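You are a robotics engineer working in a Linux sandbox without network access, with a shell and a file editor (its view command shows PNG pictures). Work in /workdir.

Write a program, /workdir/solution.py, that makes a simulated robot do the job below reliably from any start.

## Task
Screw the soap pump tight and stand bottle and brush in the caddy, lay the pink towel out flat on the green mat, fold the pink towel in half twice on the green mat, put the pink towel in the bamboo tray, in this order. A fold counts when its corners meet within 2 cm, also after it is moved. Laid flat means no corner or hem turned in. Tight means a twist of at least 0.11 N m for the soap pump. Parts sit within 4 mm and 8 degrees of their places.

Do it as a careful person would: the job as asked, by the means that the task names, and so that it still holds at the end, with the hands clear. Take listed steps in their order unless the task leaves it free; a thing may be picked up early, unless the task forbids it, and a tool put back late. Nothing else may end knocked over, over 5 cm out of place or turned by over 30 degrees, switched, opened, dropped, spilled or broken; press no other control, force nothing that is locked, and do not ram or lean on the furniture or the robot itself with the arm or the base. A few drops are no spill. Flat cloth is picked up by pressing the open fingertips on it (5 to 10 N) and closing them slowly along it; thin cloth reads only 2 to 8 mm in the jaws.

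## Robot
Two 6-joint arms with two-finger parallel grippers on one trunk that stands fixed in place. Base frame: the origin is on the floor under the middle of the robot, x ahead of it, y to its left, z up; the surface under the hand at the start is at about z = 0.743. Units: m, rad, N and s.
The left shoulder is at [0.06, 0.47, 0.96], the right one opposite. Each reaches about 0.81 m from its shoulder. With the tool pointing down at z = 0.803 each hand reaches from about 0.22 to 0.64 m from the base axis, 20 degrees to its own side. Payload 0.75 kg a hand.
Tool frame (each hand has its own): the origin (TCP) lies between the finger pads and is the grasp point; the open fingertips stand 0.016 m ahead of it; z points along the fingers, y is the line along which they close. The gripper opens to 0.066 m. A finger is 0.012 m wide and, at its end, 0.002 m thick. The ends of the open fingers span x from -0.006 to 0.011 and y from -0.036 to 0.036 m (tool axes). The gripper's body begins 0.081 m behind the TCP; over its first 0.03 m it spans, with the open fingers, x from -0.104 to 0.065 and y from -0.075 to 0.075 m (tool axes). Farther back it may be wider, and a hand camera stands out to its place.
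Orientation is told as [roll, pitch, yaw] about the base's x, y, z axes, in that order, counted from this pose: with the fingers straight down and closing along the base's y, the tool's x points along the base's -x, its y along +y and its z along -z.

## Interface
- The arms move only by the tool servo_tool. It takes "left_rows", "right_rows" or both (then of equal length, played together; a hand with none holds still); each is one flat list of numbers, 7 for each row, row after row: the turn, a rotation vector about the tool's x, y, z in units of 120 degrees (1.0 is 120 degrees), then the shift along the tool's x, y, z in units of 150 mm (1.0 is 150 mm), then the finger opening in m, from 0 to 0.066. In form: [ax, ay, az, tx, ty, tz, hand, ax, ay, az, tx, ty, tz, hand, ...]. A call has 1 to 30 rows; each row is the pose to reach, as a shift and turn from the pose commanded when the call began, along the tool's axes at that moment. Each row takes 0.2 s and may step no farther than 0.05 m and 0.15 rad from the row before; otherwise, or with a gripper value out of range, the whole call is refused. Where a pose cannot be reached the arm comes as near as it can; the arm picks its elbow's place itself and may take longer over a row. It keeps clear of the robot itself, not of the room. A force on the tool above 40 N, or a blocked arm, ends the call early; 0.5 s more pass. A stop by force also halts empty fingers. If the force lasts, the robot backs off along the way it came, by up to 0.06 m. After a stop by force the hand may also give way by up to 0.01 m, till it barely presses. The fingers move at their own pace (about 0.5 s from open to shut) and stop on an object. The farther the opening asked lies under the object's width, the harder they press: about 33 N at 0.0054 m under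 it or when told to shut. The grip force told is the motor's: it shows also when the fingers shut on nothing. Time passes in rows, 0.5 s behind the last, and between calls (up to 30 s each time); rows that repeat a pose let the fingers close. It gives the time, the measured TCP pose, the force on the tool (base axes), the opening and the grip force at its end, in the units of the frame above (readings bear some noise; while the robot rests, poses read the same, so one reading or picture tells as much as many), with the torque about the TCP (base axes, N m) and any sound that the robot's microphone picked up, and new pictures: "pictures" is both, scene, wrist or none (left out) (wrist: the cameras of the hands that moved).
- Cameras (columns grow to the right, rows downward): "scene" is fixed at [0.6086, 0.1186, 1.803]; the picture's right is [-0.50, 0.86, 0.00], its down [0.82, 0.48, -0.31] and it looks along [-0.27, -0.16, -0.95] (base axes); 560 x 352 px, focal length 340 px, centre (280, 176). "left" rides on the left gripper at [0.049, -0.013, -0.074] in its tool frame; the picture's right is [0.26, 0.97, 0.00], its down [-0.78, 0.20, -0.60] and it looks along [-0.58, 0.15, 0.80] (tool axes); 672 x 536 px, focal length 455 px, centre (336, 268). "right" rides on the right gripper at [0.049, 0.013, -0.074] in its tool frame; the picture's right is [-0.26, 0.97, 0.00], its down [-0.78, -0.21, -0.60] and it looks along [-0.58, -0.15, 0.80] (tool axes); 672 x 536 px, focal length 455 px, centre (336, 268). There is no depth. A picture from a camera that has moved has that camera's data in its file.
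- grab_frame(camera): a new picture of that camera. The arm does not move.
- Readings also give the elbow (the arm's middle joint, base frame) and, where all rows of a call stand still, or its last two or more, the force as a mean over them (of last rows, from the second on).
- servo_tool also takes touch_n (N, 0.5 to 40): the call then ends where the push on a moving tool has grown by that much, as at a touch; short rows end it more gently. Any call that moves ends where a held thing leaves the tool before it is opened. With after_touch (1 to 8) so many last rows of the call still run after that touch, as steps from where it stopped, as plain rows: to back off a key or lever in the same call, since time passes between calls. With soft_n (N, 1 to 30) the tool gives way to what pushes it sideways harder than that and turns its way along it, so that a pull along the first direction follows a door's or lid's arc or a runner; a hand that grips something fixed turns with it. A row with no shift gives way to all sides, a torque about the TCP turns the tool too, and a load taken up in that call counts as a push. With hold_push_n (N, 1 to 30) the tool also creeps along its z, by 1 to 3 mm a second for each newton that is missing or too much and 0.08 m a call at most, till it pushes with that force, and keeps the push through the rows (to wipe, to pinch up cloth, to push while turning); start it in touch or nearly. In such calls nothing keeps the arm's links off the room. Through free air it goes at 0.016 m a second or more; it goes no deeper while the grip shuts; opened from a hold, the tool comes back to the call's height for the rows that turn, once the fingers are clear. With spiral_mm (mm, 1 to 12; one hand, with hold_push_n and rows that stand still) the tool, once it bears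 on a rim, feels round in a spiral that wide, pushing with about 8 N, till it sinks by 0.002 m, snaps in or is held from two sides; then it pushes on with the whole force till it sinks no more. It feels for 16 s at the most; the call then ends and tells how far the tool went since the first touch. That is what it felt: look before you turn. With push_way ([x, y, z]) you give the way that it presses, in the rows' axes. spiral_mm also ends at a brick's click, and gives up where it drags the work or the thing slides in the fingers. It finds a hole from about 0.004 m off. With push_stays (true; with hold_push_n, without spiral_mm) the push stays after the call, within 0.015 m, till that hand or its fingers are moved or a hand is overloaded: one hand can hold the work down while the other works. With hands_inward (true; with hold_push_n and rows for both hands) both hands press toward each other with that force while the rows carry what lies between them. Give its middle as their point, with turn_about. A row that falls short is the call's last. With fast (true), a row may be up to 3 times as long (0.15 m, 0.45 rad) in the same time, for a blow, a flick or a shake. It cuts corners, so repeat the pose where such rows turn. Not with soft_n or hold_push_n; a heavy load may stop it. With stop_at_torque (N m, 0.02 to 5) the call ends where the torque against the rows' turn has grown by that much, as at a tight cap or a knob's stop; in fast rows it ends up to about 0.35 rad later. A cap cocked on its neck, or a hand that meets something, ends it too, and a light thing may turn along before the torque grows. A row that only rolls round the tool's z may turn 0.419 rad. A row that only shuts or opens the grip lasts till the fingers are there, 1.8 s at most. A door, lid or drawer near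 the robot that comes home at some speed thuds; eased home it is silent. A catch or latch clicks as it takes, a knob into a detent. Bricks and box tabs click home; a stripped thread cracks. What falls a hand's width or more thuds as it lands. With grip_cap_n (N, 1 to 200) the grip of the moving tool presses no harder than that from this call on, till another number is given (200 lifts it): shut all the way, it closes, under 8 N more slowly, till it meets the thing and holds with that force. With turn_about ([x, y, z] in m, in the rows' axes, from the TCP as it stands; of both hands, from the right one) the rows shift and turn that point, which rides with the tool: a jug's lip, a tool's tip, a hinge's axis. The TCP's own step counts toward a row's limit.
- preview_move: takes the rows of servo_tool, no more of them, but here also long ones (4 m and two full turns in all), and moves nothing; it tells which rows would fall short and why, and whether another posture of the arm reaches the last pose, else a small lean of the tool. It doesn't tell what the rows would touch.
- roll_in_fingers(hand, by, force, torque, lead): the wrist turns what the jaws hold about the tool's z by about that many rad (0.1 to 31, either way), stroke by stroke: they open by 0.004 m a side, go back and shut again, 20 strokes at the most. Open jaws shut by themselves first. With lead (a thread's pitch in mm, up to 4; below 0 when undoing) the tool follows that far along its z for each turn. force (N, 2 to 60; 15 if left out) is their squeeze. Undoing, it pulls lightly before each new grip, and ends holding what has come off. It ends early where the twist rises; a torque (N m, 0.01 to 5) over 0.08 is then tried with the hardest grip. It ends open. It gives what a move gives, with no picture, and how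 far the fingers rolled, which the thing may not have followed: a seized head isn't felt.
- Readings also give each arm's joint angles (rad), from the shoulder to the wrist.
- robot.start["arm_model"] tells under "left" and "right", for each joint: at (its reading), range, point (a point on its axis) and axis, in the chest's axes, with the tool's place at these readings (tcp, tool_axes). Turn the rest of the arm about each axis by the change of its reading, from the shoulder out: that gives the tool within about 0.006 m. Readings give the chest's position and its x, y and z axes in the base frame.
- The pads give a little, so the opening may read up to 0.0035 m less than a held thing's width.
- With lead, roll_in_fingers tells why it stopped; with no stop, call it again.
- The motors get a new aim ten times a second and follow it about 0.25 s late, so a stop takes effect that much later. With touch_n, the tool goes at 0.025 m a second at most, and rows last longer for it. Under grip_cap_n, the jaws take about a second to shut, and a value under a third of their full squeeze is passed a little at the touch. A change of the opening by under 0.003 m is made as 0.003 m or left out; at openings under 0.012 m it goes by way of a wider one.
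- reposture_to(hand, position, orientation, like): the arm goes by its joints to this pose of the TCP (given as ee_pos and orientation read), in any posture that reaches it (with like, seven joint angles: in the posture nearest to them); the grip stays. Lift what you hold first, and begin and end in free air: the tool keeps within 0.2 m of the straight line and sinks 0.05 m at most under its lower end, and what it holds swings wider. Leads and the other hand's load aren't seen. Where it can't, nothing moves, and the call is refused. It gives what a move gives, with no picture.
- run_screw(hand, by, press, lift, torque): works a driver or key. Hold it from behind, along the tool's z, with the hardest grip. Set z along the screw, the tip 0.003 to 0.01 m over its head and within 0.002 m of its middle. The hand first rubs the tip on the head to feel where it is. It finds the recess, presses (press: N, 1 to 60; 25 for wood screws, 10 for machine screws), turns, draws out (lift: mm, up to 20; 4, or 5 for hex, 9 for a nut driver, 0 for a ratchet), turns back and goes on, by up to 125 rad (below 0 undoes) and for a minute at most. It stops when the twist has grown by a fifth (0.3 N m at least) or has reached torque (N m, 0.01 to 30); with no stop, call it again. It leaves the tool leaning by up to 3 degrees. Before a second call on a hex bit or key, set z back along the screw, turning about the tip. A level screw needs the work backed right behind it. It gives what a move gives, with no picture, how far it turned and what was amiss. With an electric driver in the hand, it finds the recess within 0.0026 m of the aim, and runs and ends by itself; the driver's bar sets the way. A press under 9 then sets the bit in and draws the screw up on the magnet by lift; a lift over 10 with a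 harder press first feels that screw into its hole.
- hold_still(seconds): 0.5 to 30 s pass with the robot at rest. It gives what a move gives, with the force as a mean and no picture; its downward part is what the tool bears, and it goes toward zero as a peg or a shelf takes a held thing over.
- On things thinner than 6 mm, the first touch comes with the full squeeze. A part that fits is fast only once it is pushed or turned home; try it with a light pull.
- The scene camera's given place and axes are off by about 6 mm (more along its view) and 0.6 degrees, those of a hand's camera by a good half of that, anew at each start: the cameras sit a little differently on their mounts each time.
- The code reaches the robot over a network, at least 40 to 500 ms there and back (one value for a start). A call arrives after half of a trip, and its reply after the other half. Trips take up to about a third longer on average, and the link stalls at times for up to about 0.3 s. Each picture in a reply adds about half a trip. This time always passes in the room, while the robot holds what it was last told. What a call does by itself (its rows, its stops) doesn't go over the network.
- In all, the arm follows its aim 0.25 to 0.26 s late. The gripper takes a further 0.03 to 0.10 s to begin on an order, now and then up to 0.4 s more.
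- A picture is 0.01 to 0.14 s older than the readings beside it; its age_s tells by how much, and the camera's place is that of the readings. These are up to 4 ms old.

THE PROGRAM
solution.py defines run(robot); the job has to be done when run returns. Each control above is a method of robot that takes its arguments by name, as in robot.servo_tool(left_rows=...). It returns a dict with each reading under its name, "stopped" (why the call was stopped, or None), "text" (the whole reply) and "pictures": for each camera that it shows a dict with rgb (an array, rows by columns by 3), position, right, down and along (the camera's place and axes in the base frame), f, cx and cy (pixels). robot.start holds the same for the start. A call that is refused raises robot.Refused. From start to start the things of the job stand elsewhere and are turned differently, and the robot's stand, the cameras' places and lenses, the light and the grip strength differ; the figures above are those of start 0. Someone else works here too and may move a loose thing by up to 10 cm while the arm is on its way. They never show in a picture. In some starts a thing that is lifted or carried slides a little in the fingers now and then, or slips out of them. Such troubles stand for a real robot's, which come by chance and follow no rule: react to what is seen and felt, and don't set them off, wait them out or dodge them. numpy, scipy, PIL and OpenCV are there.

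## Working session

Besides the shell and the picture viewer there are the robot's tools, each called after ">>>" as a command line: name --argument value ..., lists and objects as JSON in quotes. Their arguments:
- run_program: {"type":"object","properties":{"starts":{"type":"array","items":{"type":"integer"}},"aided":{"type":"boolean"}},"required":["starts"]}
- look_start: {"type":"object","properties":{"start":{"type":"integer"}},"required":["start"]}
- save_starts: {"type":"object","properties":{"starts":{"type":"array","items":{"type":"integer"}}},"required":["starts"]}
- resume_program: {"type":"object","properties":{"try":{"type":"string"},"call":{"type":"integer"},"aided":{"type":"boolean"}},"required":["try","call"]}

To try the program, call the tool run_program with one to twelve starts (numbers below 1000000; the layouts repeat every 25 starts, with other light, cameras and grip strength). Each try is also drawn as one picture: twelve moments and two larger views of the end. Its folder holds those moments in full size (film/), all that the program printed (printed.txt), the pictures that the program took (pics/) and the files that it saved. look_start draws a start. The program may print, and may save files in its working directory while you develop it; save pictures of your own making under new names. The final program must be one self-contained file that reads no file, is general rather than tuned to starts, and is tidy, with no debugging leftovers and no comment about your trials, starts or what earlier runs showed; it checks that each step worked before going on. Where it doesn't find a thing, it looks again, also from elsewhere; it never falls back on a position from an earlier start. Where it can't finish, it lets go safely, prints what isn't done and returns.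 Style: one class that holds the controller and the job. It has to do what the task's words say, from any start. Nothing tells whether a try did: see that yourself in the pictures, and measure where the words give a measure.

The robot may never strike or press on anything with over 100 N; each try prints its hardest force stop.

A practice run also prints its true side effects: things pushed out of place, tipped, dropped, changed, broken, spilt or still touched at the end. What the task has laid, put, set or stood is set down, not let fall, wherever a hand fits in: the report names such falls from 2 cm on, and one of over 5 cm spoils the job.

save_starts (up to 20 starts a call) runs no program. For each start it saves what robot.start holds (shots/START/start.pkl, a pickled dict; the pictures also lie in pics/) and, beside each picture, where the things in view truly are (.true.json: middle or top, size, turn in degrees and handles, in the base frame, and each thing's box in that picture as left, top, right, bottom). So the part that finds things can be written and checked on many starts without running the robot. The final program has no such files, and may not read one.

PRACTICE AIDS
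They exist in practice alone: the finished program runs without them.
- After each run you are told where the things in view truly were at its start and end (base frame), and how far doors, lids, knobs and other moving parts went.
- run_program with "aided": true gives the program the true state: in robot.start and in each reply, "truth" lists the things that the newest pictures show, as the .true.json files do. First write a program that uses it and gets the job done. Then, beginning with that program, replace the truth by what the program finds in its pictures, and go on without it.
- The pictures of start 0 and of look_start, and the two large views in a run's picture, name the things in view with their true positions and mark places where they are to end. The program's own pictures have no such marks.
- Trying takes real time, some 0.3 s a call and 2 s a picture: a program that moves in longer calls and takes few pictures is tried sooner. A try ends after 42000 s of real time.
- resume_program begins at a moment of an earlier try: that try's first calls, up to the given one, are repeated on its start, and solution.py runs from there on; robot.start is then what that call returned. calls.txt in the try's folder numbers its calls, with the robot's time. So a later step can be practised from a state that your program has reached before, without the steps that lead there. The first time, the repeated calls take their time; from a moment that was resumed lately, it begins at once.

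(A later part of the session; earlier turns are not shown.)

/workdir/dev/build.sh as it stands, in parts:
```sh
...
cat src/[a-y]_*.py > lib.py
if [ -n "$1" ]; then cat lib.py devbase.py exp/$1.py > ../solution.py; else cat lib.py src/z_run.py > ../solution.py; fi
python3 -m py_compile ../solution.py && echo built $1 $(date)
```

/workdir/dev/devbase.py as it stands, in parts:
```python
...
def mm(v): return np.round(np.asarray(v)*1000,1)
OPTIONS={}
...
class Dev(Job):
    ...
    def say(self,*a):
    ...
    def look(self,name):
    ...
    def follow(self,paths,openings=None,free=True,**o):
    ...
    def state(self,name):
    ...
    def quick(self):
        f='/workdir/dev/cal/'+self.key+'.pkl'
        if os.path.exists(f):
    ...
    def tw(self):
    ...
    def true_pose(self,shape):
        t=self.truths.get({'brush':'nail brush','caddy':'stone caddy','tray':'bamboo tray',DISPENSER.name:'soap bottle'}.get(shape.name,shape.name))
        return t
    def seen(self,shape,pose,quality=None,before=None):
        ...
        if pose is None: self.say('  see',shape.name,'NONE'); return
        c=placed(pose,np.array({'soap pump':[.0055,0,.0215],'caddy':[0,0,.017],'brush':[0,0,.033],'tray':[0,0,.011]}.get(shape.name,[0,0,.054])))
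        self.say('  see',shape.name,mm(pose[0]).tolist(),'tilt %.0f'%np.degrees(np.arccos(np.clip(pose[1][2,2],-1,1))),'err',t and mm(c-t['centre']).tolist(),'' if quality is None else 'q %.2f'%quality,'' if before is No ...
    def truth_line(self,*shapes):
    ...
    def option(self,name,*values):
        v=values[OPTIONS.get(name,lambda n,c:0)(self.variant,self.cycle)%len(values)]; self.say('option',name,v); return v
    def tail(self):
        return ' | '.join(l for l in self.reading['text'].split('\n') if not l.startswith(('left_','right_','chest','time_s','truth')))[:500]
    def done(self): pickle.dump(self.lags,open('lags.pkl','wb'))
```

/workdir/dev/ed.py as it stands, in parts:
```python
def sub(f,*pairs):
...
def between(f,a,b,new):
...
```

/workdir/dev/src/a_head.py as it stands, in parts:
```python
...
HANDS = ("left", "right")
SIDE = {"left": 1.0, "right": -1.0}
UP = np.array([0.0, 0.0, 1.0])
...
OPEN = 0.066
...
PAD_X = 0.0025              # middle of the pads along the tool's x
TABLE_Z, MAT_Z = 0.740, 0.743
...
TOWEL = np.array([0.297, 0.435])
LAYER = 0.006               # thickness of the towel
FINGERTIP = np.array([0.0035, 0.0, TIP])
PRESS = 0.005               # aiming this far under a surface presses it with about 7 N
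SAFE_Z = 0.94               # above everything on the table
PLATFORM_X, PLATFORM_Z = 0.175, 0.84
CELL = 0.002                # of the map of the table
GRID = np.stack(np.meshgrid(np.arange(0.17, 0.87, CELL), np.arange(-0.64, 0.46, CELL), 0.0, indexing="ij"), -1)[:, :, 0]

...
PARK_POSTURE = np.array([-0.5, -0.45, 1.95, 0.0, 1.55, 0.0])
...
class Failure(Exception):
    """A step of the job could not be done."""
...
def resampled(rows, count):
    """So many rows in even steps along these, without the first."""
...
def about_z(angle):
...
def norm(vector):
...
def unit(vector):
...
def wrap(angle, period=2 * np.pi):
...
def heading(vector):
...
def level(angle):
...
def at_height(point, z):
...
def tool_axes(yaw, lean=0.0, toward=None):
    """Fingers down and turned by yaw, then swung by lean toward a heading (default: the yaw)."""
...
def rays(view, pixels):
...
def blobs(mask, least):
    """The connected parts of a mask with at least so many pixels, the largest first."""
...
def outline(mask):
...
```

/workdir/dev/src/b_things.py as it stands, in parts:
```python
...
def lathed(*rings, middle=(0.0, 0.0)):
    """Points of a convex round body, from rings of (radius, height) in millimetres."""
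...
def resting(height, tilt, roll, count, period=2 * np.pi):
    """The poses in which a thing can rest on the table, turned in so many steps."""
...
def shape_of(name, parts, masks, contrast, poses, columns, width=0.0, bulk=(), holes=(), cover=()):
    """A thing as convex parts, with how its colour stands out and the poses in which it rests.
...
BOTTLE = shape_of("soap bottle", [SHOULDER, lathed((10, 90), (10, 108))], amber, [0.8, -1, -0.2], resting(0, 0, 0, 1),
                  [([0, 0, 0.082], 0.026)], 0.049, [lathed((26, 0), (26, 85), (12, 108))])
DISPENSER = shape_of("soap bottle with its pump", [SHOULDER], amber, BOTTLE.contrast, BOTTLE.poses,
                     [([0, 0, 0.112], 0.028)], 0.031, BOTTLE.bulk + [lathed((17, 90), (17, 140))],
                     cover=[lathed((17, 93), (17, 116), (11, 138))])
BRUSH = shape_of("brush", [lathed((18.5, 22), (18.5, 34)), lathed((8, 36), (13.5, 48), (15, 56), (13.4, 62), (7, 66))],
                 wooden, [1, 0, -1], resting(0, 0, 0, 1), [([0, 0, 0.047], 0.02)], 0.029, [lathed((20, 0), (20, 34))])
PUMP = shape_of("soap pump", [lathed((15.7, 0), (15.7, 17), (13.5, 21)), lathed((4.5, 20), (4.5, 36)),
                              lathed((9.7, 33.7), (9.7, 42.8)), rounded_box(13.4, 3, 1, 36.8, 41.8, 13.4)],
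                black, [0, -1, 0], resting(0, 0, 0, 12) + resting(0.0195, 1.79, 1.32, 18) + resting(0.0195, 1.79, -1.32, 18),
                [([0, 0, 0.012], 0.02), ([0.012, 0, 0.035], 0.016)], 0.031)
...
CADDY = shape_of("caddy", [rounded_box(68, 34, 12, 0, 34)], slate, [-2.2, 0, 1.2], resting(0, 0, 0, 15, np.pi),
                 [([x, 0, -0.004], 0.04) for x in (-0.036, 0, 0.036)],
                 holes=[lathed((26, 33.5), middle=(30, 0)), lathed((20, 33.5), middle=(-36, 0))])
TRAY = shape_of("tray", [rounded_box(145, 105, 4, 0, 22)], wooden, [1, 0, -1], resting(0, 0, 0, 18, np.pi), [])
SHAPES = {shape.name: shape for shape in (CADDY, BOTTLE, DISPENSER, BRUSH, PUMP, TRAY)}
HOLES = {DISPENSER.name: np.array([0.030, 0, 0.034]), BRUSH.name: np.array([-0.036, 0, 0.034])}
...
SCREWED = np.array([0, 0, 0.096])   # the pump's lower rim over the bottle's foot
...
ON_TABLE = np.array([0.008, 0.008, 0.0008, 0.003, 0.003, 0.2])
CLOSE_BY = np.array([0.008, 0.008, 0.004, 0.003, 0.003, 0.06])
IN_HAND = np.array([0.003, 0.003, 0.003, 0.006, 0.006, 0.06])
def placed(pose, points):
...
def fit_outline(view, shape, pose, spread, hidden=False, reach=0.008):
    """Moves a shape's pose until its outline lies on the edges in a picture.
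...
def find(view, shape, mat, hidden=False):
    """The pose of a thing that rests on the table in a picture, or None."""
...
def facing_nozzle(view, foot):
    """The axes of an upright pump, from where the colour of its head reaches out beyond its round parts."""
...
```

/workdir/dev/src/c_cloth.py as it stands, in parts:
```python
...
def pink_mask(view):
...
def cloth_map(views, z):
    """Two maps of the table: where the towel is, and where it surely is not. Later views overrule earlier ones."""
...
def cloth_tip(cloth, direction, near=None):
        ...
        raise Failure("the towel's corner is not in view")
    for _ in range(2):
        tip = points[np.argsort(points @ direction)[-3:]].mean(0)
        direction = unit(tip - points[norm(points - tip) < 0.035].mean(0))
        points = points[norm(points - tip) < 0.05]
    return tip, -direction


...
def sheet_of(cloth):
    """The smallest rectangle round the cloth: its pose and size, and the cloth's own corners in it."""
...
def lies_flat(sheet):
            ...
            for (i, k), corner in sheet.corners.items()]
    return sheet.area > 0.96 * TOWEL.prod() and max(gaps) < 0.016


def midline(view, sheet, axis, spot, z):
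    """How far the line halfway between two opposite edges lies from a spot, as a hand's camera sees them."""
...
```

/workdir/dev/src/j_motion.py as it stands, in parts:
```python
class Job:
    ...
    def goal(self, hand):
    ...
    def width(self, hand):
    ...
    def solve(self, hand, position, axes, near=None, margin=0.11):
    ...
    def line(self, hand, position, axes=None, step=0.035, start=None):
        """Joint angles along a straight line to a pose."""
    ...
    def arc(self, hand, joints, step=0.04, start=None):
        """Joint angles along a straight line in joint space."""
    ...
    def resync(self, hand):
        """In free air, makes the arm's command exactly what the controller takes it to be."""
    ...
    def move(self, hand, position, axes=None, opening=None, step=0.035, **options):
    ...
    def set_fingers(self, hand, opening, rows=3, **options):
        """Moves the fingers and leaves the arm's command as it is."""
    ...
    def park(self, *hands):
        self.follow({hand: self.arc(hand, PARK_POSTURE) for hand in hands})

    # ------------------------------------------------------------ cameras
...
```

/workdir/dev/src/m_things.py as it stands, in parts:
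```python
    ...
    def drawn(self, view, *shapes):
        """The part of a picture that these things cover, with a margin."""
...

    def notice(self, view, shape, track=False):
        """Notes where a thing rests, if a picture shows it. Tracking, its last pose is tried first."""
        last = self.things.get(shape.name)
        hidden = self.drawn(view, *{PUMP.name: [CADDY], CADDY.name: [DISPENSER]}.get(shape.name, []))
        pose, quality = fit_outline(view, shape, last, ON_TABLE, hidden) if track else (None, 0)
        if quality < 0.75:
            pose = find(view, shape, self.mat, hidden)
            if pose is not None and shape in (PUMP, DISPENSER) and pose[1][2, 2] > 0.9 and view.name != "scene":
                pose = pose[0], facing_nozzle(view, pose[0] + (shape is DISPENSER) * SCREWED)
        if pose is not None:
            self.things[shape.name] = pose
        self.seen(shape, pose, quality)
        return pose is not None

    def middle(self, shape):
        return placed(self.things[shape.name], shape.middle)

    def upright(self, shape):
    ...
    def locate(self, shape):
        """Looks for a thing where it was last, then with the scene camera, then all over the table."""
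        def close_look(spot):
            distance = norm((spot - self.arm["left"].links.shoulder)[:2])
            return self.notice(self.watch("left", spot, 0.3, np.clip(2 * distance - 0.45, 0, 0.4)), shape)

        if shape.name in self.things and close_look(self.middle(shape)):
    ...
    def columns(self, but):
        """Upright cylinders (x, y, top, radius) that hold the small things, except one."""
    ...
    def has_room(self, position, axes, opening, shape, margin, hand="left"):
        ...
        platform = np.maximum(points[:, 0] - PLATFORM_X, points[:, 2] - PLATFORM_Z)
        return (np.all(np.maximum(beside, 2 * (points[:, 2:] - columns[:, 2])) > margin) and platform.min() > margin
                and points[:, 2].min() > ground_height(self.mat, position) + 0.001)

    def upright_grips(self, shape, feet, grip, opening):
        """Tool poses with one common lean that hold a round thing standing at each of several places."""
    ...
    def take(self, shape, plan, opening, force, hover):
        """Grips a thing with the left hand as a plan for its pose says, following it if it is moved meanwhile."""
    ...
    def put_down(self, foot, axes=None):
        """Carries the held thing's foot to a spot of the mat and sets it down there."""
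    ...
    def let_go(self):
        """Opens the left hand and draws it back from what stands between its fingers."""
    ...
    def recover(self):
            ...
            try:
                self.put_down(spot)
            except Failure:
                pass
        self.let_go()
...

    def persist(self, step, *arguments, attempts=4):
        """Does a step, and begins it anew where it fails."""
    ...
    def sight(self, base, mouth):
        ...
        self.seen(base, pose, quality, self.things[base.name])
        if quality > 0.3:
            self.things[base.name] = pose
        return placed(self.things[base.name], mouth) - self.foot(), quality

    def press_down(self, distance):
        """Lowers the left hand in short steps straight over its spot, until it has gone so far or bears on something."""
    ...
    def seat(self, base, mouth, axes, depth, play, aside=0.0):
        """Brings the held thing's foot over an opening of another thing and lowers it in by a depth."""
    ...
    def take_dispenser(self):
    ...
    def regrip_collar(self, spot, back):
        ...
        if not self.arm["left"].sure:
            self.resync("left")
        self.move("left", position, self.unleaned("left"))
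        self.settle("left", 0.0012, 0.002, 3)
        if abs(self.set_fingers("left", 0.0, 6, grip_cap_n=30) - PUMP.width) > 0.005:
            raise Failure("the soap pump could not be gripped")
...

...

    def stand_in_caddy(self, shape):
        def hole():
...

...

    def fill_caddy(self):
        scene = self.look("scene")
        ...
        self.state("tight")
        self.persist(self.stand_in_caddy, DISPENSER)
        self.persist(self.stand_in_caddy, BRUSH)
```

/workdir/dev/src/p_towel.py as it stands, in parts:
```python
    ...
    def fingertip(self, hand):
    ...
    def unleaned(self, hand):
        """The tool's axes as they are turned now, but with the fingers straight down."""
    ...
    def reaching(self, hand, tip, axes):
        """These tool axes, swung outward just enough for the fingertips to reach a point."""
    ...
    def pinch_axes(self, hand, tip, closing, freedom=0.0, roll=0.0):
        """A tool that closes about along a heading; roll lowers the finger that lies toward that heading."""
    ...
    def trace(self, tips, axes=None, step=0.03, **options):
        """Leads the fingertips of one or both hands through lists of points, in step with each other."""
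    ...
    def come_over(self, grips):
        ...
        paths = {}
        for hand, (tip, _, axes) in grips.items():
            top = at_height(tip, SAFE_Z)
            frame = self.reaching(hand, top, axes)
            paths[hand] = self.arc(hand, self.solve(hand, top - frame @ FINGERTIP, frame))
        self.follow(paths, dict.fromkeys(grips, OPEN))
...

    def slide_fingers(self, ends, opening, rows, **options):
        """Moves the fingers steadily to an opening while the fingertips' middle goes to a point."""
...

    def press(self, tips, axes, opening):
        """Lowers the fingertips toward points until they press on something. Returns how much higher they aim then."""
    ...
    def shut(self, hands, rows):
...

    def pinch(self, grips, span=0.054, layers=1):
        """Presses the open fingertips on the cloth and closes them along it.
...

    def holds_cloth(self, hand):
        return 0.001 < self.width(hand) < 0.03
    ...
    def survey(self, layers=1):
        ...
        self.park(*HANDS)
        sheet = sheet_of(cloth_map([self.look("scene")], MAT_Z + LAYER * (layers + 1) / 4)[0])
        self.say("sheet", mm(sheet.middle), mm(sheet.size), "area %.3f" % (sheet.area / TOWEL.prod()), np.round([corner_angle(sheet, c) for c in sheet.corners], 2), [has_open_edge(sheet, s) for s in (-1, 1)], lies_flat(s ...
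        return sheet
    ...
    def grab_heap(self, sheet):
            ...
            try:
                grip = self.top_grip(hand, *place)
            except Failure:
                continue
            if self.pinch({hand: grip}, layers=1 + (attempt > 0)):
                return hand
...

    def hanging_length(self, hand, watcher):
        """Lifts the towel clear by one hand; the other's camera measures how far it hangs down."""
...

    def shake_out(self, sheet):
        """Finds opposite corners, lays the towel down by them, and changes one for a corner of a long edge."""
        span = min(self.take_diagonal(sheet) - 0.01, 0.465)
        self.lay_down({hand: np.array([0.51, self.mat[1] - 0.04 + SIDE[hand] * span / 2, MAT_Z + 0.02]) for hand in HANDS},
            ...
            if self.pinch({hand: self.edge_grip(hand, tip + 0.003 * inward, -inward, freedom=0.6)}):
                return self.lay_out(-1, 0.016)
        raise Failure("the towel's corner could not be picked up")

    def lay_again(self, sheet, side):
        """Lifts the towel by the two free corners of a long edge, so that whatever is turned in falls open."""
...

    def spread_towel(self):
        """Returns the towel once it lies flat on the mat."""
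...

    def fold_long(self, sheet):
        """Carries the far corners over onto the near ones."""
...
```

```bash
cd /workdir/dev; cp src/p_towel.py old_towel5.py; cat > /tmp/e1.py <<'E'
import sys; sys.path.insert(0,'/workdir/dev')
from ed import *
sub('src/b_things.py',
('''TRAY = shape_of("tray"''','''IN_HOLE = [lathed((26.5, 30), (26.5, 93), (17, 102), (17, 124), (11, 146), middle=(30, 0))]
FILLED = shape_of("caddy with the bottle", CADDY.parts, slate, CADDY.contrast, resting(0, 0, 0, 30),
                  CADDY.columns + [([0.03, 0, 0.12], 0.028)], bulk=IN_HOLE, holes=CADDY.holes[1:], cover=IN_HOLE)
TRAY = shape_of("tray"'''),
('(CADDY, BOTTLE, DISPENSER, BRUSH, PUMP, TRAY)','(CADDY, FILLED, BOTTLE, DISPENSER, BRUSH, PUMP, TRAY)'),
('CLOSE_BY = np.array([0.008, 0.008, 0.004, 0.003, 0.003, 0.06])','CLOSE_BY = np.array([0.008, 0.008, 0.004, 0.003, 0.003, 0.1])'))
between('src/m_things.py','    def notice(','    def middle(','''    def notice(self, view, shape, track=False):
        """Notes where a thing rests, if a picture shows it. Tracking, its last pose is tried first."""
        last, pose, quality = self.things.get(shape.name), None, 0
        hidden = self.drawn(view, *[CADDY] * (shape is PUMP))
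        if track:
            pose, quality = fit_outline(view, shape, last, CLOSE_BY, hidden)
            pose = at_height(pose[0], last[0][2]), pose[1]
        if quality < 0.75:
            pose = find(view, shape, self.mat, hidden)
            if pose is not None and shape in (PUMP, DISPENSER) and pose[1][2, 2] > 0.9 and view.name != "scene":
                pose = pose[0], facing_nozzle(view, pose[0] + (shape is DISPENSER) * SCREWED)
        if pose is not None:
            self.things[shape.name] = pose
        self.seen(shape, pose, quality)
        return pose is not None

''')
sub('src/m_things.py',
('''            return self.notice(self.watch("left", spot, 0.3, np.clip(2 * distance - 0.45, 0, 0.4)), shape)
''','''            return self.notice(self.watch("left", spot, 0.3, np.clip(2 * distance - 0.45, 0, 0.4)), shape, shape is FILLED)
'''),
('''        return (np.all(np.maximum(beside, 2 * (points[:, 2:] - columns[:, 2])) > margin) and platform.min() > margin
''','''        own_base = norm((points - self.arm[hand].links.shoulder)[:, :2]) - BASE_RADIUS
        return (np.all(np.maximum(beside, 2 * (points[:, 2:] - columns[:, 2])) > margin)
                and min(platform.min(), own_base.min()) > margin
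'''),
('''            try:
                self.put_down(spot)
''','''            self.resync("left")
            try:
                self.put_down(spot)
'''),
('''        if quality > 0.3:
            self.things[base.name] = pose
''','''        if quality > 0.3:
            self.things[base.name] = pose
        elif base is FILLED:
            quality = fit_outline(view, DISPENSER, self.in_hole(DISPENSER, base), CLOSE_BY / 2, self.drawn(view, shape), 0.004)[1] / 2
'''))
between('src/m_things.py','    def stand_in_caddy(','    def fill_caddy(','''    def in_hole(self, shape, caddy):
        return placed(self.things[caddy.name], HOLES[shape.name] - 0.026 * UP), np.eye(3)

    def stand_in_caddy(self, shape, caddy):
        def grips(pose):
            return self.upright_grips(shape, [pose[0], self.in_hole(shape, caddy)[0] + 0.002 * UP], (0.055, 0.006), 0.05)

        self.locate(caddy)
        self.locate(shape)
        if shape is BRUSH:
            self.take(shape, lambda pose: grips(pose)[0], 0.05, 25, 0.06)
            axes = grips(self.things[shape.name])[1][1]
        else:
            self.take_dispenser()
            out = self.outward("left", self.in_hole(shape, caddy)[0])
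            axes = tool_axes(out + wrap(heading(self.things[caddy.name][1][:, 1]) - out, np.pi))
        self.seat(caddy, HOLES[shape.name], axes, 0.026, 0.003, 0.03)
        self.let_go()
        place = self.in_hole(shape, caddy)
        pose, quality = fit_outline(self.look("left"), shape, place, CLOSE_BY)
        self.seen(shape, pose, quality, place)
        if quality < 0.5 or norm(pose[0] - place[0]) > 0.012:
            raise Failure(f"the {shape.name} does not stand in the caddy")

''')
between('src/m_things.py','        self.persist(self.stand_in_caddy, DISPENSER)',None,'''        self.persist(self.stand_in_caddy, DISPENSER, CADDY)
        del self.things[DISPENSER.name]
        self.things[FILLED.name] = self.things.pop(CADDY.name)
        self.persist(self.stand_in_caddy, BRUSH, FILLED)
        self.rise("left")
''')
sub('src/a_head.py',('PLATFORM_X, PLATFORM_Z = 0.175, 0.84\n','PLATFORM_X, PLATFORM_Z = 0.175, 0.84\nBASE_RADIUS = 0.1           # kept free round each shoulder\n'))
sub('src/j_motion.py',('''        self.follow({hand: self.arc(hand, PARK_POSTURE) for hand in hands})
''','''        for _ in range(2):
            if not self.follow({hand: self.arc(hand, PARK_POSTURE) for hand in hands}):
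                return
            for hand in hands:
                self.resync(hand)
'''))
sub('devbase.py',("'caddy':'stone caddy',","'caddy':'stone caddy',FILLED.name:'stone caddy',"),("'caddy':[0,0,.017],","'caddy':[0,0,.017],FILLED.name:[0,0,.017],"))

between('src/c_cloth.py','def midline(',None,'''def corner_near(cloth, guess, ways):
    """Where two edges of the cloth, which face these two ways, meet near a guess."""
    local, place = (GRID[cloth] - guess) @ np.transpose(ways), np.zeros(2)
    for k in (0, 1, 0, 1):
        band = (np.abs(local[:, 1 - k] - place[1 - k] + 0.028) < 0.02) & (np.abs(local[:, k]) < 0.03)
        place[k] = np.count_nonzero(band) * CELL ** 2 / 0.04 - 0.03
    return guess + place @ ways


def lowest_ray(view):
    """The line of sight to the lowest point of the hanging towel."""
    parts = blobs(pink_mask(view), 500)
    if not parts:
        raise Failure("the towel slipped from the fingers")
    ray = unit(rays(view, outline(parts[0])))
    return view.position, unit(ray[np.argsort(ray[:, 2])[:8]].mean(0))


def meeting_point(lines, weights):
    """The point nearest to several lines, each given as (origin, direction)."""
    across = [weight * (np.eye(3) - np.outer(way, way)) for (_, way), weight in zip(lines, weights)]
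    return np.linalg.solve(sum(across), sum(matrix @ origin for matrix, (origin, _) in zip(across, lines)))
''')
P='src/p_towel.py'
between(P,'    def pinch(self, grips','    def holds_cloth(','''    def pinch(self, grips):
        """Presses the open fingertips on the cloth, closes them along it, and lifts them a little."""
        axes = {hand: grip.axes for hand, grip in grips.items()}
        span = max(grip.span for grip in grips.values())
        if self.pushing():
            self.trace({hand: [grip.start + 0.04 * UP, grip.start + 0.006 * UP] for hand, grip in grips.items()},
                       {hand: [frame] * 2 for hand, frame in axes.items()}, openings=dict.fromkeys(grips, span))
            way = {"push_way": (-UP @ [*axes.values()][0]).tolist()} if len(grips) == 1 else {}
            stopped = self.slide_fingers({hand: grip.end + 0.006 * UP for hand, grip in grips.items()}, 0.0, 10, 7,
                                         grip_cap_n=200, hold_push_n=4, **way)
            self.say("pushed", [mm(self.pose(h)[0] + self.pose(h)[1] @ FINGERTIP - g.end).tolist() for h, g in grips.items()], [self.reading[h + "_contact_force"] for h in grips], self.tail()[:200])
            if stopped:
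                self.shut(grips, 3)
        else:
            rise = self.press({hand: grip.start for hand, grip in grips.items()}, axes, span)
            ends = {hand: grip.end + rise[hand] * UP for hand, grip in grips.items()}
            if all(grip.start is grip.end for grip in grips.values()):
                if any(norm(end - self.fingertip(hand)) > 0.002 for hand, end in ends.items()):
                    self.slide_fingers(ends, span, 1)
                self.shut(grips, 9)
            elif self.slide_fingers(ends, 0.0, 10, grip_cap_n=200):
                self.shut(grips, 3)
        self.trace({hand: [self.fingertip(hand) + 0.03 * UP] for hand in grips}, {hand: [axes[hand]] for hand in grips},
                   0.015, free=False)
        for hand in grips:
            if not self.arm[hand].sure:
                self.resync(hand)
        self.say("width", [float(mm(self.width(hand))) for hand in grips], [mm(self.pose(h)[0] - self.goal(h)[0]).tolist() for h in grips])
        return all(self.holds_cloth(hand) for hand in grips)

    def top_grip(self, hand, point, closing, freedom, layers):
        """A grip in which both fingers gather the cloth between them."""
        axes = self.pinch_axes(hand, at_height(point, MAT_Z), closing, freedom)
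        point = at_height(point, MAT_Z + layers * LAYER + 0.005 * abs(axes[2, 0]))
        return SimpleNamespace(start=point, end=point, axes=axes, span=0.054)

    def edge_grip(self, hand, edge, outward, span=0.054, roll=0.1, height=LAYER, freedom=0.0):
        """A grip in which one finger holds the cloth down at a height while the other sweeps its edge up against it."""
        edge = at_height(edge, MAT_Z)
        axes = self.pinch_axes(hand, edge - 0.035 * outward, heading(outward), freedom, roll)
        across = axes[:, 1] * np.sign(axes[:, 1] @ outward)
        inner = at_height(edge + 0.006 * unit(at_height(across, 0)) - span * across, MAT_Z + height + 0.005 * abs(axes[2, 0]))
        return SimpleNamespace(start=inner + span / 2 * across, end=inner - 0.001 * UP, axes=axes, span=span)

''')
between(P,'    def slide_fingers(','    def press(','''    def slide_fingers(self, ends, opening, rows, wait=0, **options):
        """After so many rows at rest, moves the fingers steadily to an opening while their middle goes to a point."""
        paths, openings = {}, {}
        shares = np.r_[np.zeros(wait), np.linspace(0, 1, rows + 1)[1:], 1, 1]
        for hand, end in ends.items():
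            arm, axes = self.arm[hand], self.reaching(hand, end, self.goal(hand)[1])
            paths[hand] = arm.goal + shares[:, None] * (self.line(hand, end - axes @ FINGERTIP, axes)[-1] - arm.goal)
            openings[hand] = arm.opening + shares * (opening - arm.opening)
        return self.follow(paths, openings, free=False, **options)

''')
sub(P,('''                grip = self.top_grip(hand, *place)
''','''                grip = self.top_grip(hand, *place, 1 + (attempt > 0))
'''),('self.pinch({hand: grip}, layers=1 + (attempt > 0))','self.pinch({hand: grip})'),
('''        for hand, (tip, _, axes) in grips.items():
            top = at_height(tip, SAFE_Z)
            frame = self.reaching(hand, top, axes)
''','''        for hand, grip in grips.items():
            top = at_height(grip.start, SAFE_Z)
            frame = self.reaching(hand, top, grip.axes)
'''))
between(P,'    def hanging_length(','    def shake_out(','''    def take_lowest_corner(self, holder, taker, bite):
        """Lifts the towel clear by one hand, and the other takes its lowest corner. Returns how far down that hung."""
        side = SIDE[holder]
        top = np.array([0.38, 0.1 * side, 1.45])
        self.carry_cloth({holder: [at_height(top, 1.08), top]}, step=0.04)
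        plumb = self.fingertip(holder), UP
        for _ in range(3):
            first = lowest_ray(self.watch(taker, top - 0.46 * UP, 0.38, 1.5, 1.65 * side))
            tip = meeting_point([first, plumb], [1, 0.01])
            axes = tool_axes(self.outward(taker, tip), np.pi / 2)
            self.swing(taker, tip + bite * UP - 0.15 * axes[:, 2], axes)
            for distance in (0.075, -0.01):
                sights = []
                for _ in range(3):
                    sights.append(lowest_ray(self.look(taker)))
                    self.set_fingers(taker, OPEN, 1)
                tip = meeting_point([first, plumb] + sights, [1, 0.01, 1, 1, 1])
                self.say("tip", mm(tip), [mm(meeting_point([first, one], [1, 3]) - tip).tolist() for one in sights]); self.tw()
                self.move(taker, tip + bite * UP - distance * axes[:, 2] - PAD_X * axes[:, 0], step=0.02)
            self.look(taker)
            self.set_fingers(taker, 0.0, 4, grip_cap_n=200)
            self.say("length", int(1000 * norm(tip - plumb[0])), "width", mm(self.width(taker))); self.tw()
            if self.holds_cloth(taker):
                return norm(tip - plumb[0])
            self.move(taker, tip + bite * UP - 0.13 * axes[:, 2], opening=OPEN)
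        raise Failure("the towel's corner could not be taken")

    def side_by_side(self, holder):
        """Brings the hands from one over the other to the same height, the fingers down."""
        ends, paths = {}, {}
        self.carry_cloth({holder: [self.fingertip(holder) + [0, 0.04 * SIDE[holder], -0.09]]})
        for hand in HANDS:
            tip = np.array([0.36, 0.15 * SIDE[hand], 1.1])
            axes = self.reaching(hand, tip, self.unleaned(hand))
            ends[hand] = self.solve(hand, tip - axes @ FINGERTIP, axes)
        count = max(len(self.arc(hand, ends[hand])) for hand in HANDS)
        stopped = self.follow({hand: resampled(np.array([self.arm[hand].goal, ends[hand]]), count) for hand in HANDS})
        if stopped or not all(self.holds_cloth(hand) for hand in HANDS):
            raise Failure("the towel slipped from the fingers")

    def take_diagonal(self, sheet):
        """Passes the towel from hand to hand until they hold opposite corners. Returns the length between them."""
        hand = self.grab_heap(sheet)
        for enough, bite in ((0.49, 0.024), (0.46, 0.024), (0.45, 0.024), (1.0, 0.06), (0.47, 0.024), (0.44, 0.024), (0.43, 0.024)):
            other = HANDS[hand == "left"]
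            length = self.take_lowest_corner(hand, other, bite)
            self.side_by_side(hand)
            if length > enough:
                return length - bite
            self.set_fingers(hand, OPEN)
            hand = other
        raise Failure("the towel's corners were not found")

    def lay_out(self, side, span, height, axes=None):
        """Lays the towel on the mat by the corners of a long edge, which ends on the near (-1) or far (1) side."""
        ahead = np.clip(0.4 - self.mat[0], -0.022, 0.022) + side * (TOWEL[0] / 2 - 0.042)
        self.lay_down({hand: self.on_mat(ahead, SIDE[hand] * span / 2 - 0.015, height) for hand in HANDS},
                      side * level(self.mat[2]), TOWEL[0] - 0.03, axes)
        self.release_cloth({hand: np.array([side, 0.5 * SIDE[hand], 0]) for hand in HANDS}, 0.04, 0.02)

''')
sub(P,('span = min(self.take_diagonal(sheet) - 0.01, 0.465)','span = min(self.take_diagonal(sheet), 0.465)'),('return self.lay_out(-1, 0.016)','return self.lay_out(-1, 0.385, 0.016)'))
between(P,'    def lay_again(','    def spread_towel(','''    def lift_edge(self, corners, side):
        """Takes a long edge by its two corners. Returns the way along it."""
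        along = unit(corners["left"] - corners["right"])
        grips = {hand: self.edge_grip(hand, corners[hand] - SIDE[hand] * INSET * along, side * np.cross(along, UP))
                 for hand in HANDS}
        self.come_over(grips)
        if not self.pinch(grips):
            raise Failure("the towel's corners could not be picked up")
        self.tw()
        return along

    def lay_again(self, sheet, side):
        """Lifts the towel by the two free corners of a long edge, so that whatever is turned in falls open."""
        along = self.lift_edge({hand: sheet.corners[side, SIDE[hand]] for hand in HANDS}, side)
        span = min(norm(self.fingertip("left") - self.fingertip("right")) + 0.02, TOWEL[1] + 0.008 - 2 * INSET)
        swing = about_z(self.mat[2] + np.pi / 2 - heading(along))
        self.lay_out(side, span, 0.012, {hand: swing @ self.unleaned(hand) for hand in HANDS})

''')
between(P,'    def fold_long(',None,'''    def close_map(self, hand, spot, layers, distance=0.36):
        """The towel as a hand's camera shows it from over a spot; the scene camera fills in the rest."""
        return cloth_map([self.scene, self.watch(hand, at_height(spot, MAT_Z), distance, 0.1, 0.0)], MAT_Z + layers * LAYER / 2)[0]

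    def place_hands(self, paths, axes, ways, stroke):
        """Carries held cloth through lists of points, stops exactly at the last, and lets go."""
        self.carry_cloth(paths, axes, 0.02)
        self.follow({hand: [self.arm[hand].goal] for hand in paths})
        self.say("placed", [mm(self.pose(h)[0] - self.goal(h)[0]).tolist() for h in paths]); self.tw()
        self.release_cloth(ways, 0.035, stroke)

    def fold_long(self, sheet):
        """Carries the far corners over onto the near ones."""
        corners = {-1: {}, 1: {}}
        for hand in HANDS:
            cloth = self.close_map(hand, (sheet.corners[1, SIDE[hand]] + sheet.corners[-1, SIDE[hand]]) / 2, 1)
            for side in corners:
                corners[side][hand] = corner_near(cloth, sheet.corners[side, SIDE[hand]], (sheet.axes * [side, SIDE[hand], 0]).T[:2])
        self.say("corners", [mm(c[:2]).tolist() for s in corners.values() for c in s.values()]); self.tw()
        first = self.lift_edge(corners[1], 1)
        along = unit(corners[-1]["left"] - corners[-1]["right"])
        across, paths = np.cross(along, UP), {}
        span = norm(corners[1]["left"] - corners[1]["right"]) - 2 * INSET
        for hand in HANDS:
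            start = self.fingertip(hand)
            end = (corners[-1]["left"] + corners[-1]["right"]) / 2 + (SIDE[hand] * span / 2 + 0.003) * along + 0.049 * across
            paths[hand] = [at_height(start + share * (end - start), MAT_Z + height)
                           for share, height in ((0.3, 0.085), (0.55, 0.095), (0.8, 0.06), (0.95, 0.028), (1, 0.018))]
        swing = about_z(heading(along) - heading(first))
        self.place_hands(paths, {hand: [swing @ self.unleaned(hand)] * 5 for hand in HANDS}, dict.fromkeys(HANDS, -across), 0.0)

    def fold_across(self, sheet):
        """Carries the right end of the doubled towel over onto its left end."""
        across, along = sheet.axes[:, 0], sheet.axes[:, 1]
        span, roll, stroke = self.option("across", (0.066, 0.17, 0.03), (0.054, 0.2, 0.025))
        corner = corner_near(self.close_map("right", sheet.corners[-1, -1] + 0.05 * across, 2, 0.3), sheet.corners[-1, -1], [-across, -along])
        grips = {"right": self.edge_grip("right", corner + 0.055 * across, -along, span, roll, 2 * LAYER)}
        self.say("corner", mm(corner))
        self.come_over(grips)
        if not self.pinch(grips):
            raise Failure("the towel could not be picked up")
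        self.tw(); self.look("right")
        axes = self.unleaned("right")
        apex = np.array([self.fingertip("right")[0], -0.235, MAT_Z + 0.22])
        self.carry_cloth({"right": [apex, apex + 0.07 * along - 0.025 * UP]}, {"right": [axes] * 2}, 0.025)
        self.tw()
        cloth = cloth_map([self.look("scene")], MAT_Z + LAYER)[0] & (GRID[..., 1] > -0.06)
        base = sheet_of(cloth)
        across, along = base.axes[:, 0], base.axes[:, 1]
        corner = corner_near(cloth, base.corners[-1, 1], [-across, along])
        self.say("base", mm(corner), mm(base.size), along)
        end = at_height(corner + 0.055 * across - (span - 0.014) * along, MAT_Z + 0.03)
        self.place_hands({"right": [end - 0.03 * along + 0.025 * UP, end]}, {"right": [base.axes @ sheet.axes.T @ axes] * 2},
                         {"right": along}, stroke)

    def move_stack(self, sheet, middle, way):
        """Takes the folded towel by its spine, and lays it round a point with the spine facing one way."""
        outward = -sheet.axes[:, 1]
        span, roll, scoop = self.option("stack", (0.066, 0.25, 0), (0.05, 0.33, 0), (0.066, 0.75, 1))
        spine = sheet.middle + sheet.size[1] / 2 * outward
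        cloth = self.close_map("right", spine, 5, 0.3)
        spine = np.mean([corner_near(cloth, spine + k * sheet.size[0] / 2 * sheet.axes[:, 0], [k * sheet.axes[:, 0], outward]) for k in (-1, 1)], 0)
        grip = self.edge_grip("right", spine + 0.003 * outward, outward, span, roll, span * np.sin(roll) if scoop else 0.022)
        if scoop:
            grip.end = at_height(spine - 0.035 * outward, MAT_Z + 0.016)
        self.say("spine", mm(spine), mm(grip.end))
        self.come_over({"right": grip})
        if not self.pinch({"right": grip}):
            raise Failure("the towel could not be picked up")
        self.tw(); self.look("right")
        peel = ((0.02, 0.06), (0.1, 0.135), (0.16, 0.185), (0.18, 0.245))
        end = middle + (sheet.size[1] / 2 - (spine - grip.end) @ outward) * way
        axes = about_z(heading(way) - heading(outward)) @ grip.axes
        self.carry_cloth({"right": [at_height(grip.end - back * outward, MAT_Z + height) for back, height in peel]},
                         {"right": [grip.axes] * 4}, 0.025)
        self.tw()
        laying = [at_height(end - back * way, MAT_Z + height) for back, height in peel[::-1]] + [at_height(end, grip.end[2] + 0.005)]
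        self.carry_cloth({"right": [laying[0] + 0.01 * UP]}, {"right": [axes]}, 0.025)
        self.tw()
        self.carry_cloth({"right": laying}, {"right": [axes] * 5}, 0.02)
        self.tw()
        self.slide_fingers({"right": self.fingertip("right") + axes @ grip.axes.T @ (grip.start - grip.end)}, span, 7)
        self.trace({"right": [self.fingertip("right") + 0.012 * way + 0.03 * UP]}, {"right": [axes]}, 0.015)
        self.rise("right")

    def stow(self, sheet):
        if not self.notice(self.look("scene"), TRAY):
            raise Failure("the tray was not found")
        floor, frame = self.things[TRAY.name]
        self.move_stack(sheet, floor, frame[:, 0] * np.sign(frame[0, 0]))
''')
sub(P,('''        sheet = sheet_of(cloth_map([self.look("scene")], MAT_Z + LAYER * (layers + 1) / 4)[0])
''','''        self.scene = self.look("scene")
        sheet = sheet_of(cloth_map([self.scene], MAT_Z + LAYER * (layers + 1) / 4)[0])
'''))
sub('src/a_head.py',('FINGERTIP = ','INSET = 0.018               # of a grip from the corner of the towel\nFINGERTIP = '))
sub('src/c_cloth.py',('sheet.area > 0.96','sheet.area > 0.975'))
sub('devbase.py',("    def tail(self):","    def pushing(self): return self.variant%3!=2\n    def tail(self):"))
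E
python3 /tmp/e1.py
cat > exp/tw6.py <<'E'
OPTIONS.update(across=lambda v,c:v//3+c,stack=lambda v,c:v//3+c)
def report(j,name):
    C=np.array(j.truths['pink towel']['own_corners']); D=norm(C[:,None,:2]-C[:,:2])
    if name=='FOLD1':
        C=C[np.argsort(C[:,1])]; j.say(name,[np.int32(mm(np.diff(P[np.argsort(P[:,2])],axis=0)[0])).tolist() for P in (C[:2],C[2:])])
        return max(norm((C[0]-C[1])[:2]),norm((C[2]-C[3])[:2]))
    j.say(name,mm(D.max()),np.int32(mm(C[np.argsort(C[:,2])]-C[np.argmin(C[:,2])])).tolist()); return D.max()
def towel(j):
    global lies_flat
    real=lies_flat; t=[0]
    lies_flat=lambda s: real(s) or (j.reading['time_s']>t[0]+220 and s.area>.94*TOWEL.prod())
    for attempt in range(9):
        try:
            t[0]=j.reading['time_s']
            sheet=j.spread_towel(); j.state('flat%d'%j.cycle); j.say('FLAT',j.truths['pink towel']['lies_open'])
            j.fold_long(sheet); sheet=j.survey(2); e=report(j,'FOLD1'); j.state('fold1_%d'%j.cycle)
            j.watch('left',sheet.corners[-1,1],.25,.1,0.); j.park('left')
            if e<.06:
                j.fold_across(sheet); sheet=j.survey(4); e=report(j,'FOLD2'); j.state('fold2_%d'%j.cycle)
                for k in range(3):
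                    if e>.07: break
                    j.watch('left',sheet.corners[-1,1],.25,.7,-1.); j.park('left')
                    j.move_stack(sheet,np.array([.33,-.04,MAT_Z]),level(-np.pi/2)); sheet=j.survey(4); e=report(j,'MOVED'); j.cycle+=1
                else:
                    j.stow(sheet); j.survey(4); report(j,'TRAY')
                    j.watch('right',j.things['tray'][0],.3,.2,0.)
            j.cycle+=1
        except Failure as e:
            j.say('RETRY',e); j.tw()
            j.drop_towel()
def run(robot):
    j=Dev(robot); j.quick()
    try:
        if j.variant>=100:
            scene=j.look('scene')
            for s in (BOTTLE,BRUSH,CADDY): j.notice(scene,s)
        else:
            j.fill_caddy(); j.truth_line(BOTTLE,BRUSH,CADDY); j.say('FILLED')
        towel(j)
    except Failure as e: j.say('FAIL',e)
    except TimeUp: j.say('TIMEUP')
    j.done()
E
./build.sh tw6; cat /tmp/t.py; cat mock.py | head -60
```

```text
built tw6 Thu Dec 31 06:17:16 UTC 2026
import sys; sys.path.insert(0,'/workdir/dev')
from mock import *
OPTIONS={}
Mock.option=lambda s,n,*v:v[OPTIONS.get(n,lambda k,c:0)(s.variant,0)%len(v)]
Mock.resync=lambda s,h:None
exec(open('/workdir/dev/exp/tw5.py').read())
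def mask(x,y,sx,sy,yaw=0):
    L=(GRID-[x,y,0])@about_z(yaw); return (abs(L[...,0])<sx/2)&(abs(L[...,1])<sy/2)
def sheet(j,*a): return sheet_of(mask(*a))
tip0=lib.cloth_tip
for k,mat in enumerate([(.38,-.005,0),(.43,.045,0),(.43,-.005,0),(.38,.045,0)]*4):
    j=Mock(mat); j.loud=k==int(sys.argv[1]); j.variant=100+k; j.reading={h+'_contact_force':[0,0,0] for h in HANDS}; j.hem=-1
    j.things={DISPENSER.name:(j.on_mat(-.06,.315,0.005),np.eye(3))}
    heap=(norm(GRID[...,:2]-[.68,-.23])<.08)|mask(.66,-.16,.08,.08,.8)
    lib.cloth_map=lambda v,z:(heap,~heap); lib.midline=lambda *a:0.
    j.hanging_length=lambda h,o:(j.carry_cloth({h:[(j.fingertip(h)+[.35,.06*SIDE[h],1.37])/2,np.array([.35,.06*SIDE[h],1.37])]}),j.watch(o,np.array([.35,.06*SIDE[h],.97]),.42,1.42,1.3*SIDE[h]),next(L))[2]
    L=iter([.5] if k%2 else [.4,.5])
    lib.cloth_tip=lambda c,d,n=None:tip0(c,d,n) if n is not None and n[0]>.5 else (np.array([.35,.05*d[1],0]),-d) if abs(d[1])>.9 else (n,-d)
    h=HANDS[k//4%2]; lib.top_flap=lambda v,m:(h,np.array([.29,m+.1*SIDE[h],0]))
    j.notice=lambda *a:True; j.things['tray']=(j.on_mat(-.01,-.39),np.eye(3))
    xc=mat[0]+np.clip(.385-mat[0],-.022,.022); yc=mat[1]-.02
    try:
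        j.shake_out(sheet_of(heap)); j.park(*HANDS); j.say('--- again'); lib.cloth_tip=tip0
        j.lay_again(sheet(j,xc,yc,.297,.435,.1),1); j.park(*HANDS); j.say('--- again')
        j.lay_again(sheet(j,xc,yc,.297,.435,-.1),-1); j.park(*HANDS); j.say('--- fold')
        heap=mask(.345,yc,.15,.435)
        j.fold_long(sheet(j,xc,yc,.297,.435,.03)); j.park(*HANDS); j.say('--- fold2')
        x=.345 if j.hem>0 else xc-.075
        s=sheet(j,x,yc,.15,.435); closeups(j,s,[('left',.17),('right',-.17)]); drag(j,s); j.park(*HANDS)
        heap=mask(x,.03,.15,.22)
        j.fold_across(s); j.park(*HANDS); j.say('--- stow')
        s=sheet(j,x,.03,.15,.22); closeups(j,s,[('right',-.05)]); j.park('right')
        j.stow(s); j.park(*HANDS); j.watch('right',j.things['tray'][0],.35,.2,0.); j.drop_towel()
        print(k,j.t,'maxstep',[round(np.abs(np.diff(j.trail[h],axis=0)).max(),2) for h in HANDS])
    except Failure as e:
        import traceback; print(k,e,[f.name for f in traceback.extract_tb(e.__traceback__)])
"""kinematic dry run: perfect arms, no pictures"""
import sys,pickle; sys.path.insert(0,'/workdir/dev')
import lib; from lib import *
np.set_printoptions(precision=3,suppress=True,linewidth=170)
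lib.mm=mm=lambda v: np.round(np.asarray(v)*1000,1)
class Mock(Job):
    def __init__(s,mat=(.38,-.005,0)):
        super().__init__(SimpleNamespace(start=pickle.load(open('/workdir/shots/0/start.pkl','rb')))); s.mat=np.array(mat); s.t=0; s.variant=0; s.loud=True
        for h in HANDS: s.arm[h].goal=PARK_POSTURE.copy(); s.arm[h].sure=True
        s.trail={h:[] for h in HANDS}
    def say(s,*a):
        if s.loud: print('[%.1f]'%s.t,*a)
    def tw(s): return {'own_corners':[s.on_mat(x,y-.02) for x in(-.14,.14) for y in (-.215,.215)]}
    def state(s,n): pass
    def joints(s,h): return s.arm[h].goal
    def pose(s,h): p,R=s.goal(h); return p+.005*UP,R
    def read_joints(s,h): return s.arm[h].goal
    def width(s,h): return max(s.arm[h].opening,.003)
    def play(s,tracks,**o): s.t+=.2*len(next(iter(tracks.values())))+.7
    def follow(s,paths,openings=None,free=True,**o):
        n=max(map(len,paths.values())); s.t+=.2*n+.7
        for h,p in paths.items():
            p=np.array([s.arm[h].goal]+list(p)); s.trail[h]+=list(p); s.arm[h].goal=p[-1]
            if openings and h in openings: s.arm[h].opening=float(np.ravel(openings[h])[-1])
            P,R=s.goal(h); s.say(h,len(p)-1,'tip',mm(P+R@FINGERTIP),'lean %.0f'%np.degrees(np.arccos(-R[2,2])),'q',p[-1],'maxstep %.2f'%np.abs(np.diff(p,axis=0)).max())
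    def look(s,name):
        s.t+=.4
        v=s.hand_view(name,s.joints(name)) if name!='scene' else SimpleNamespace(name=name)
        return v
```

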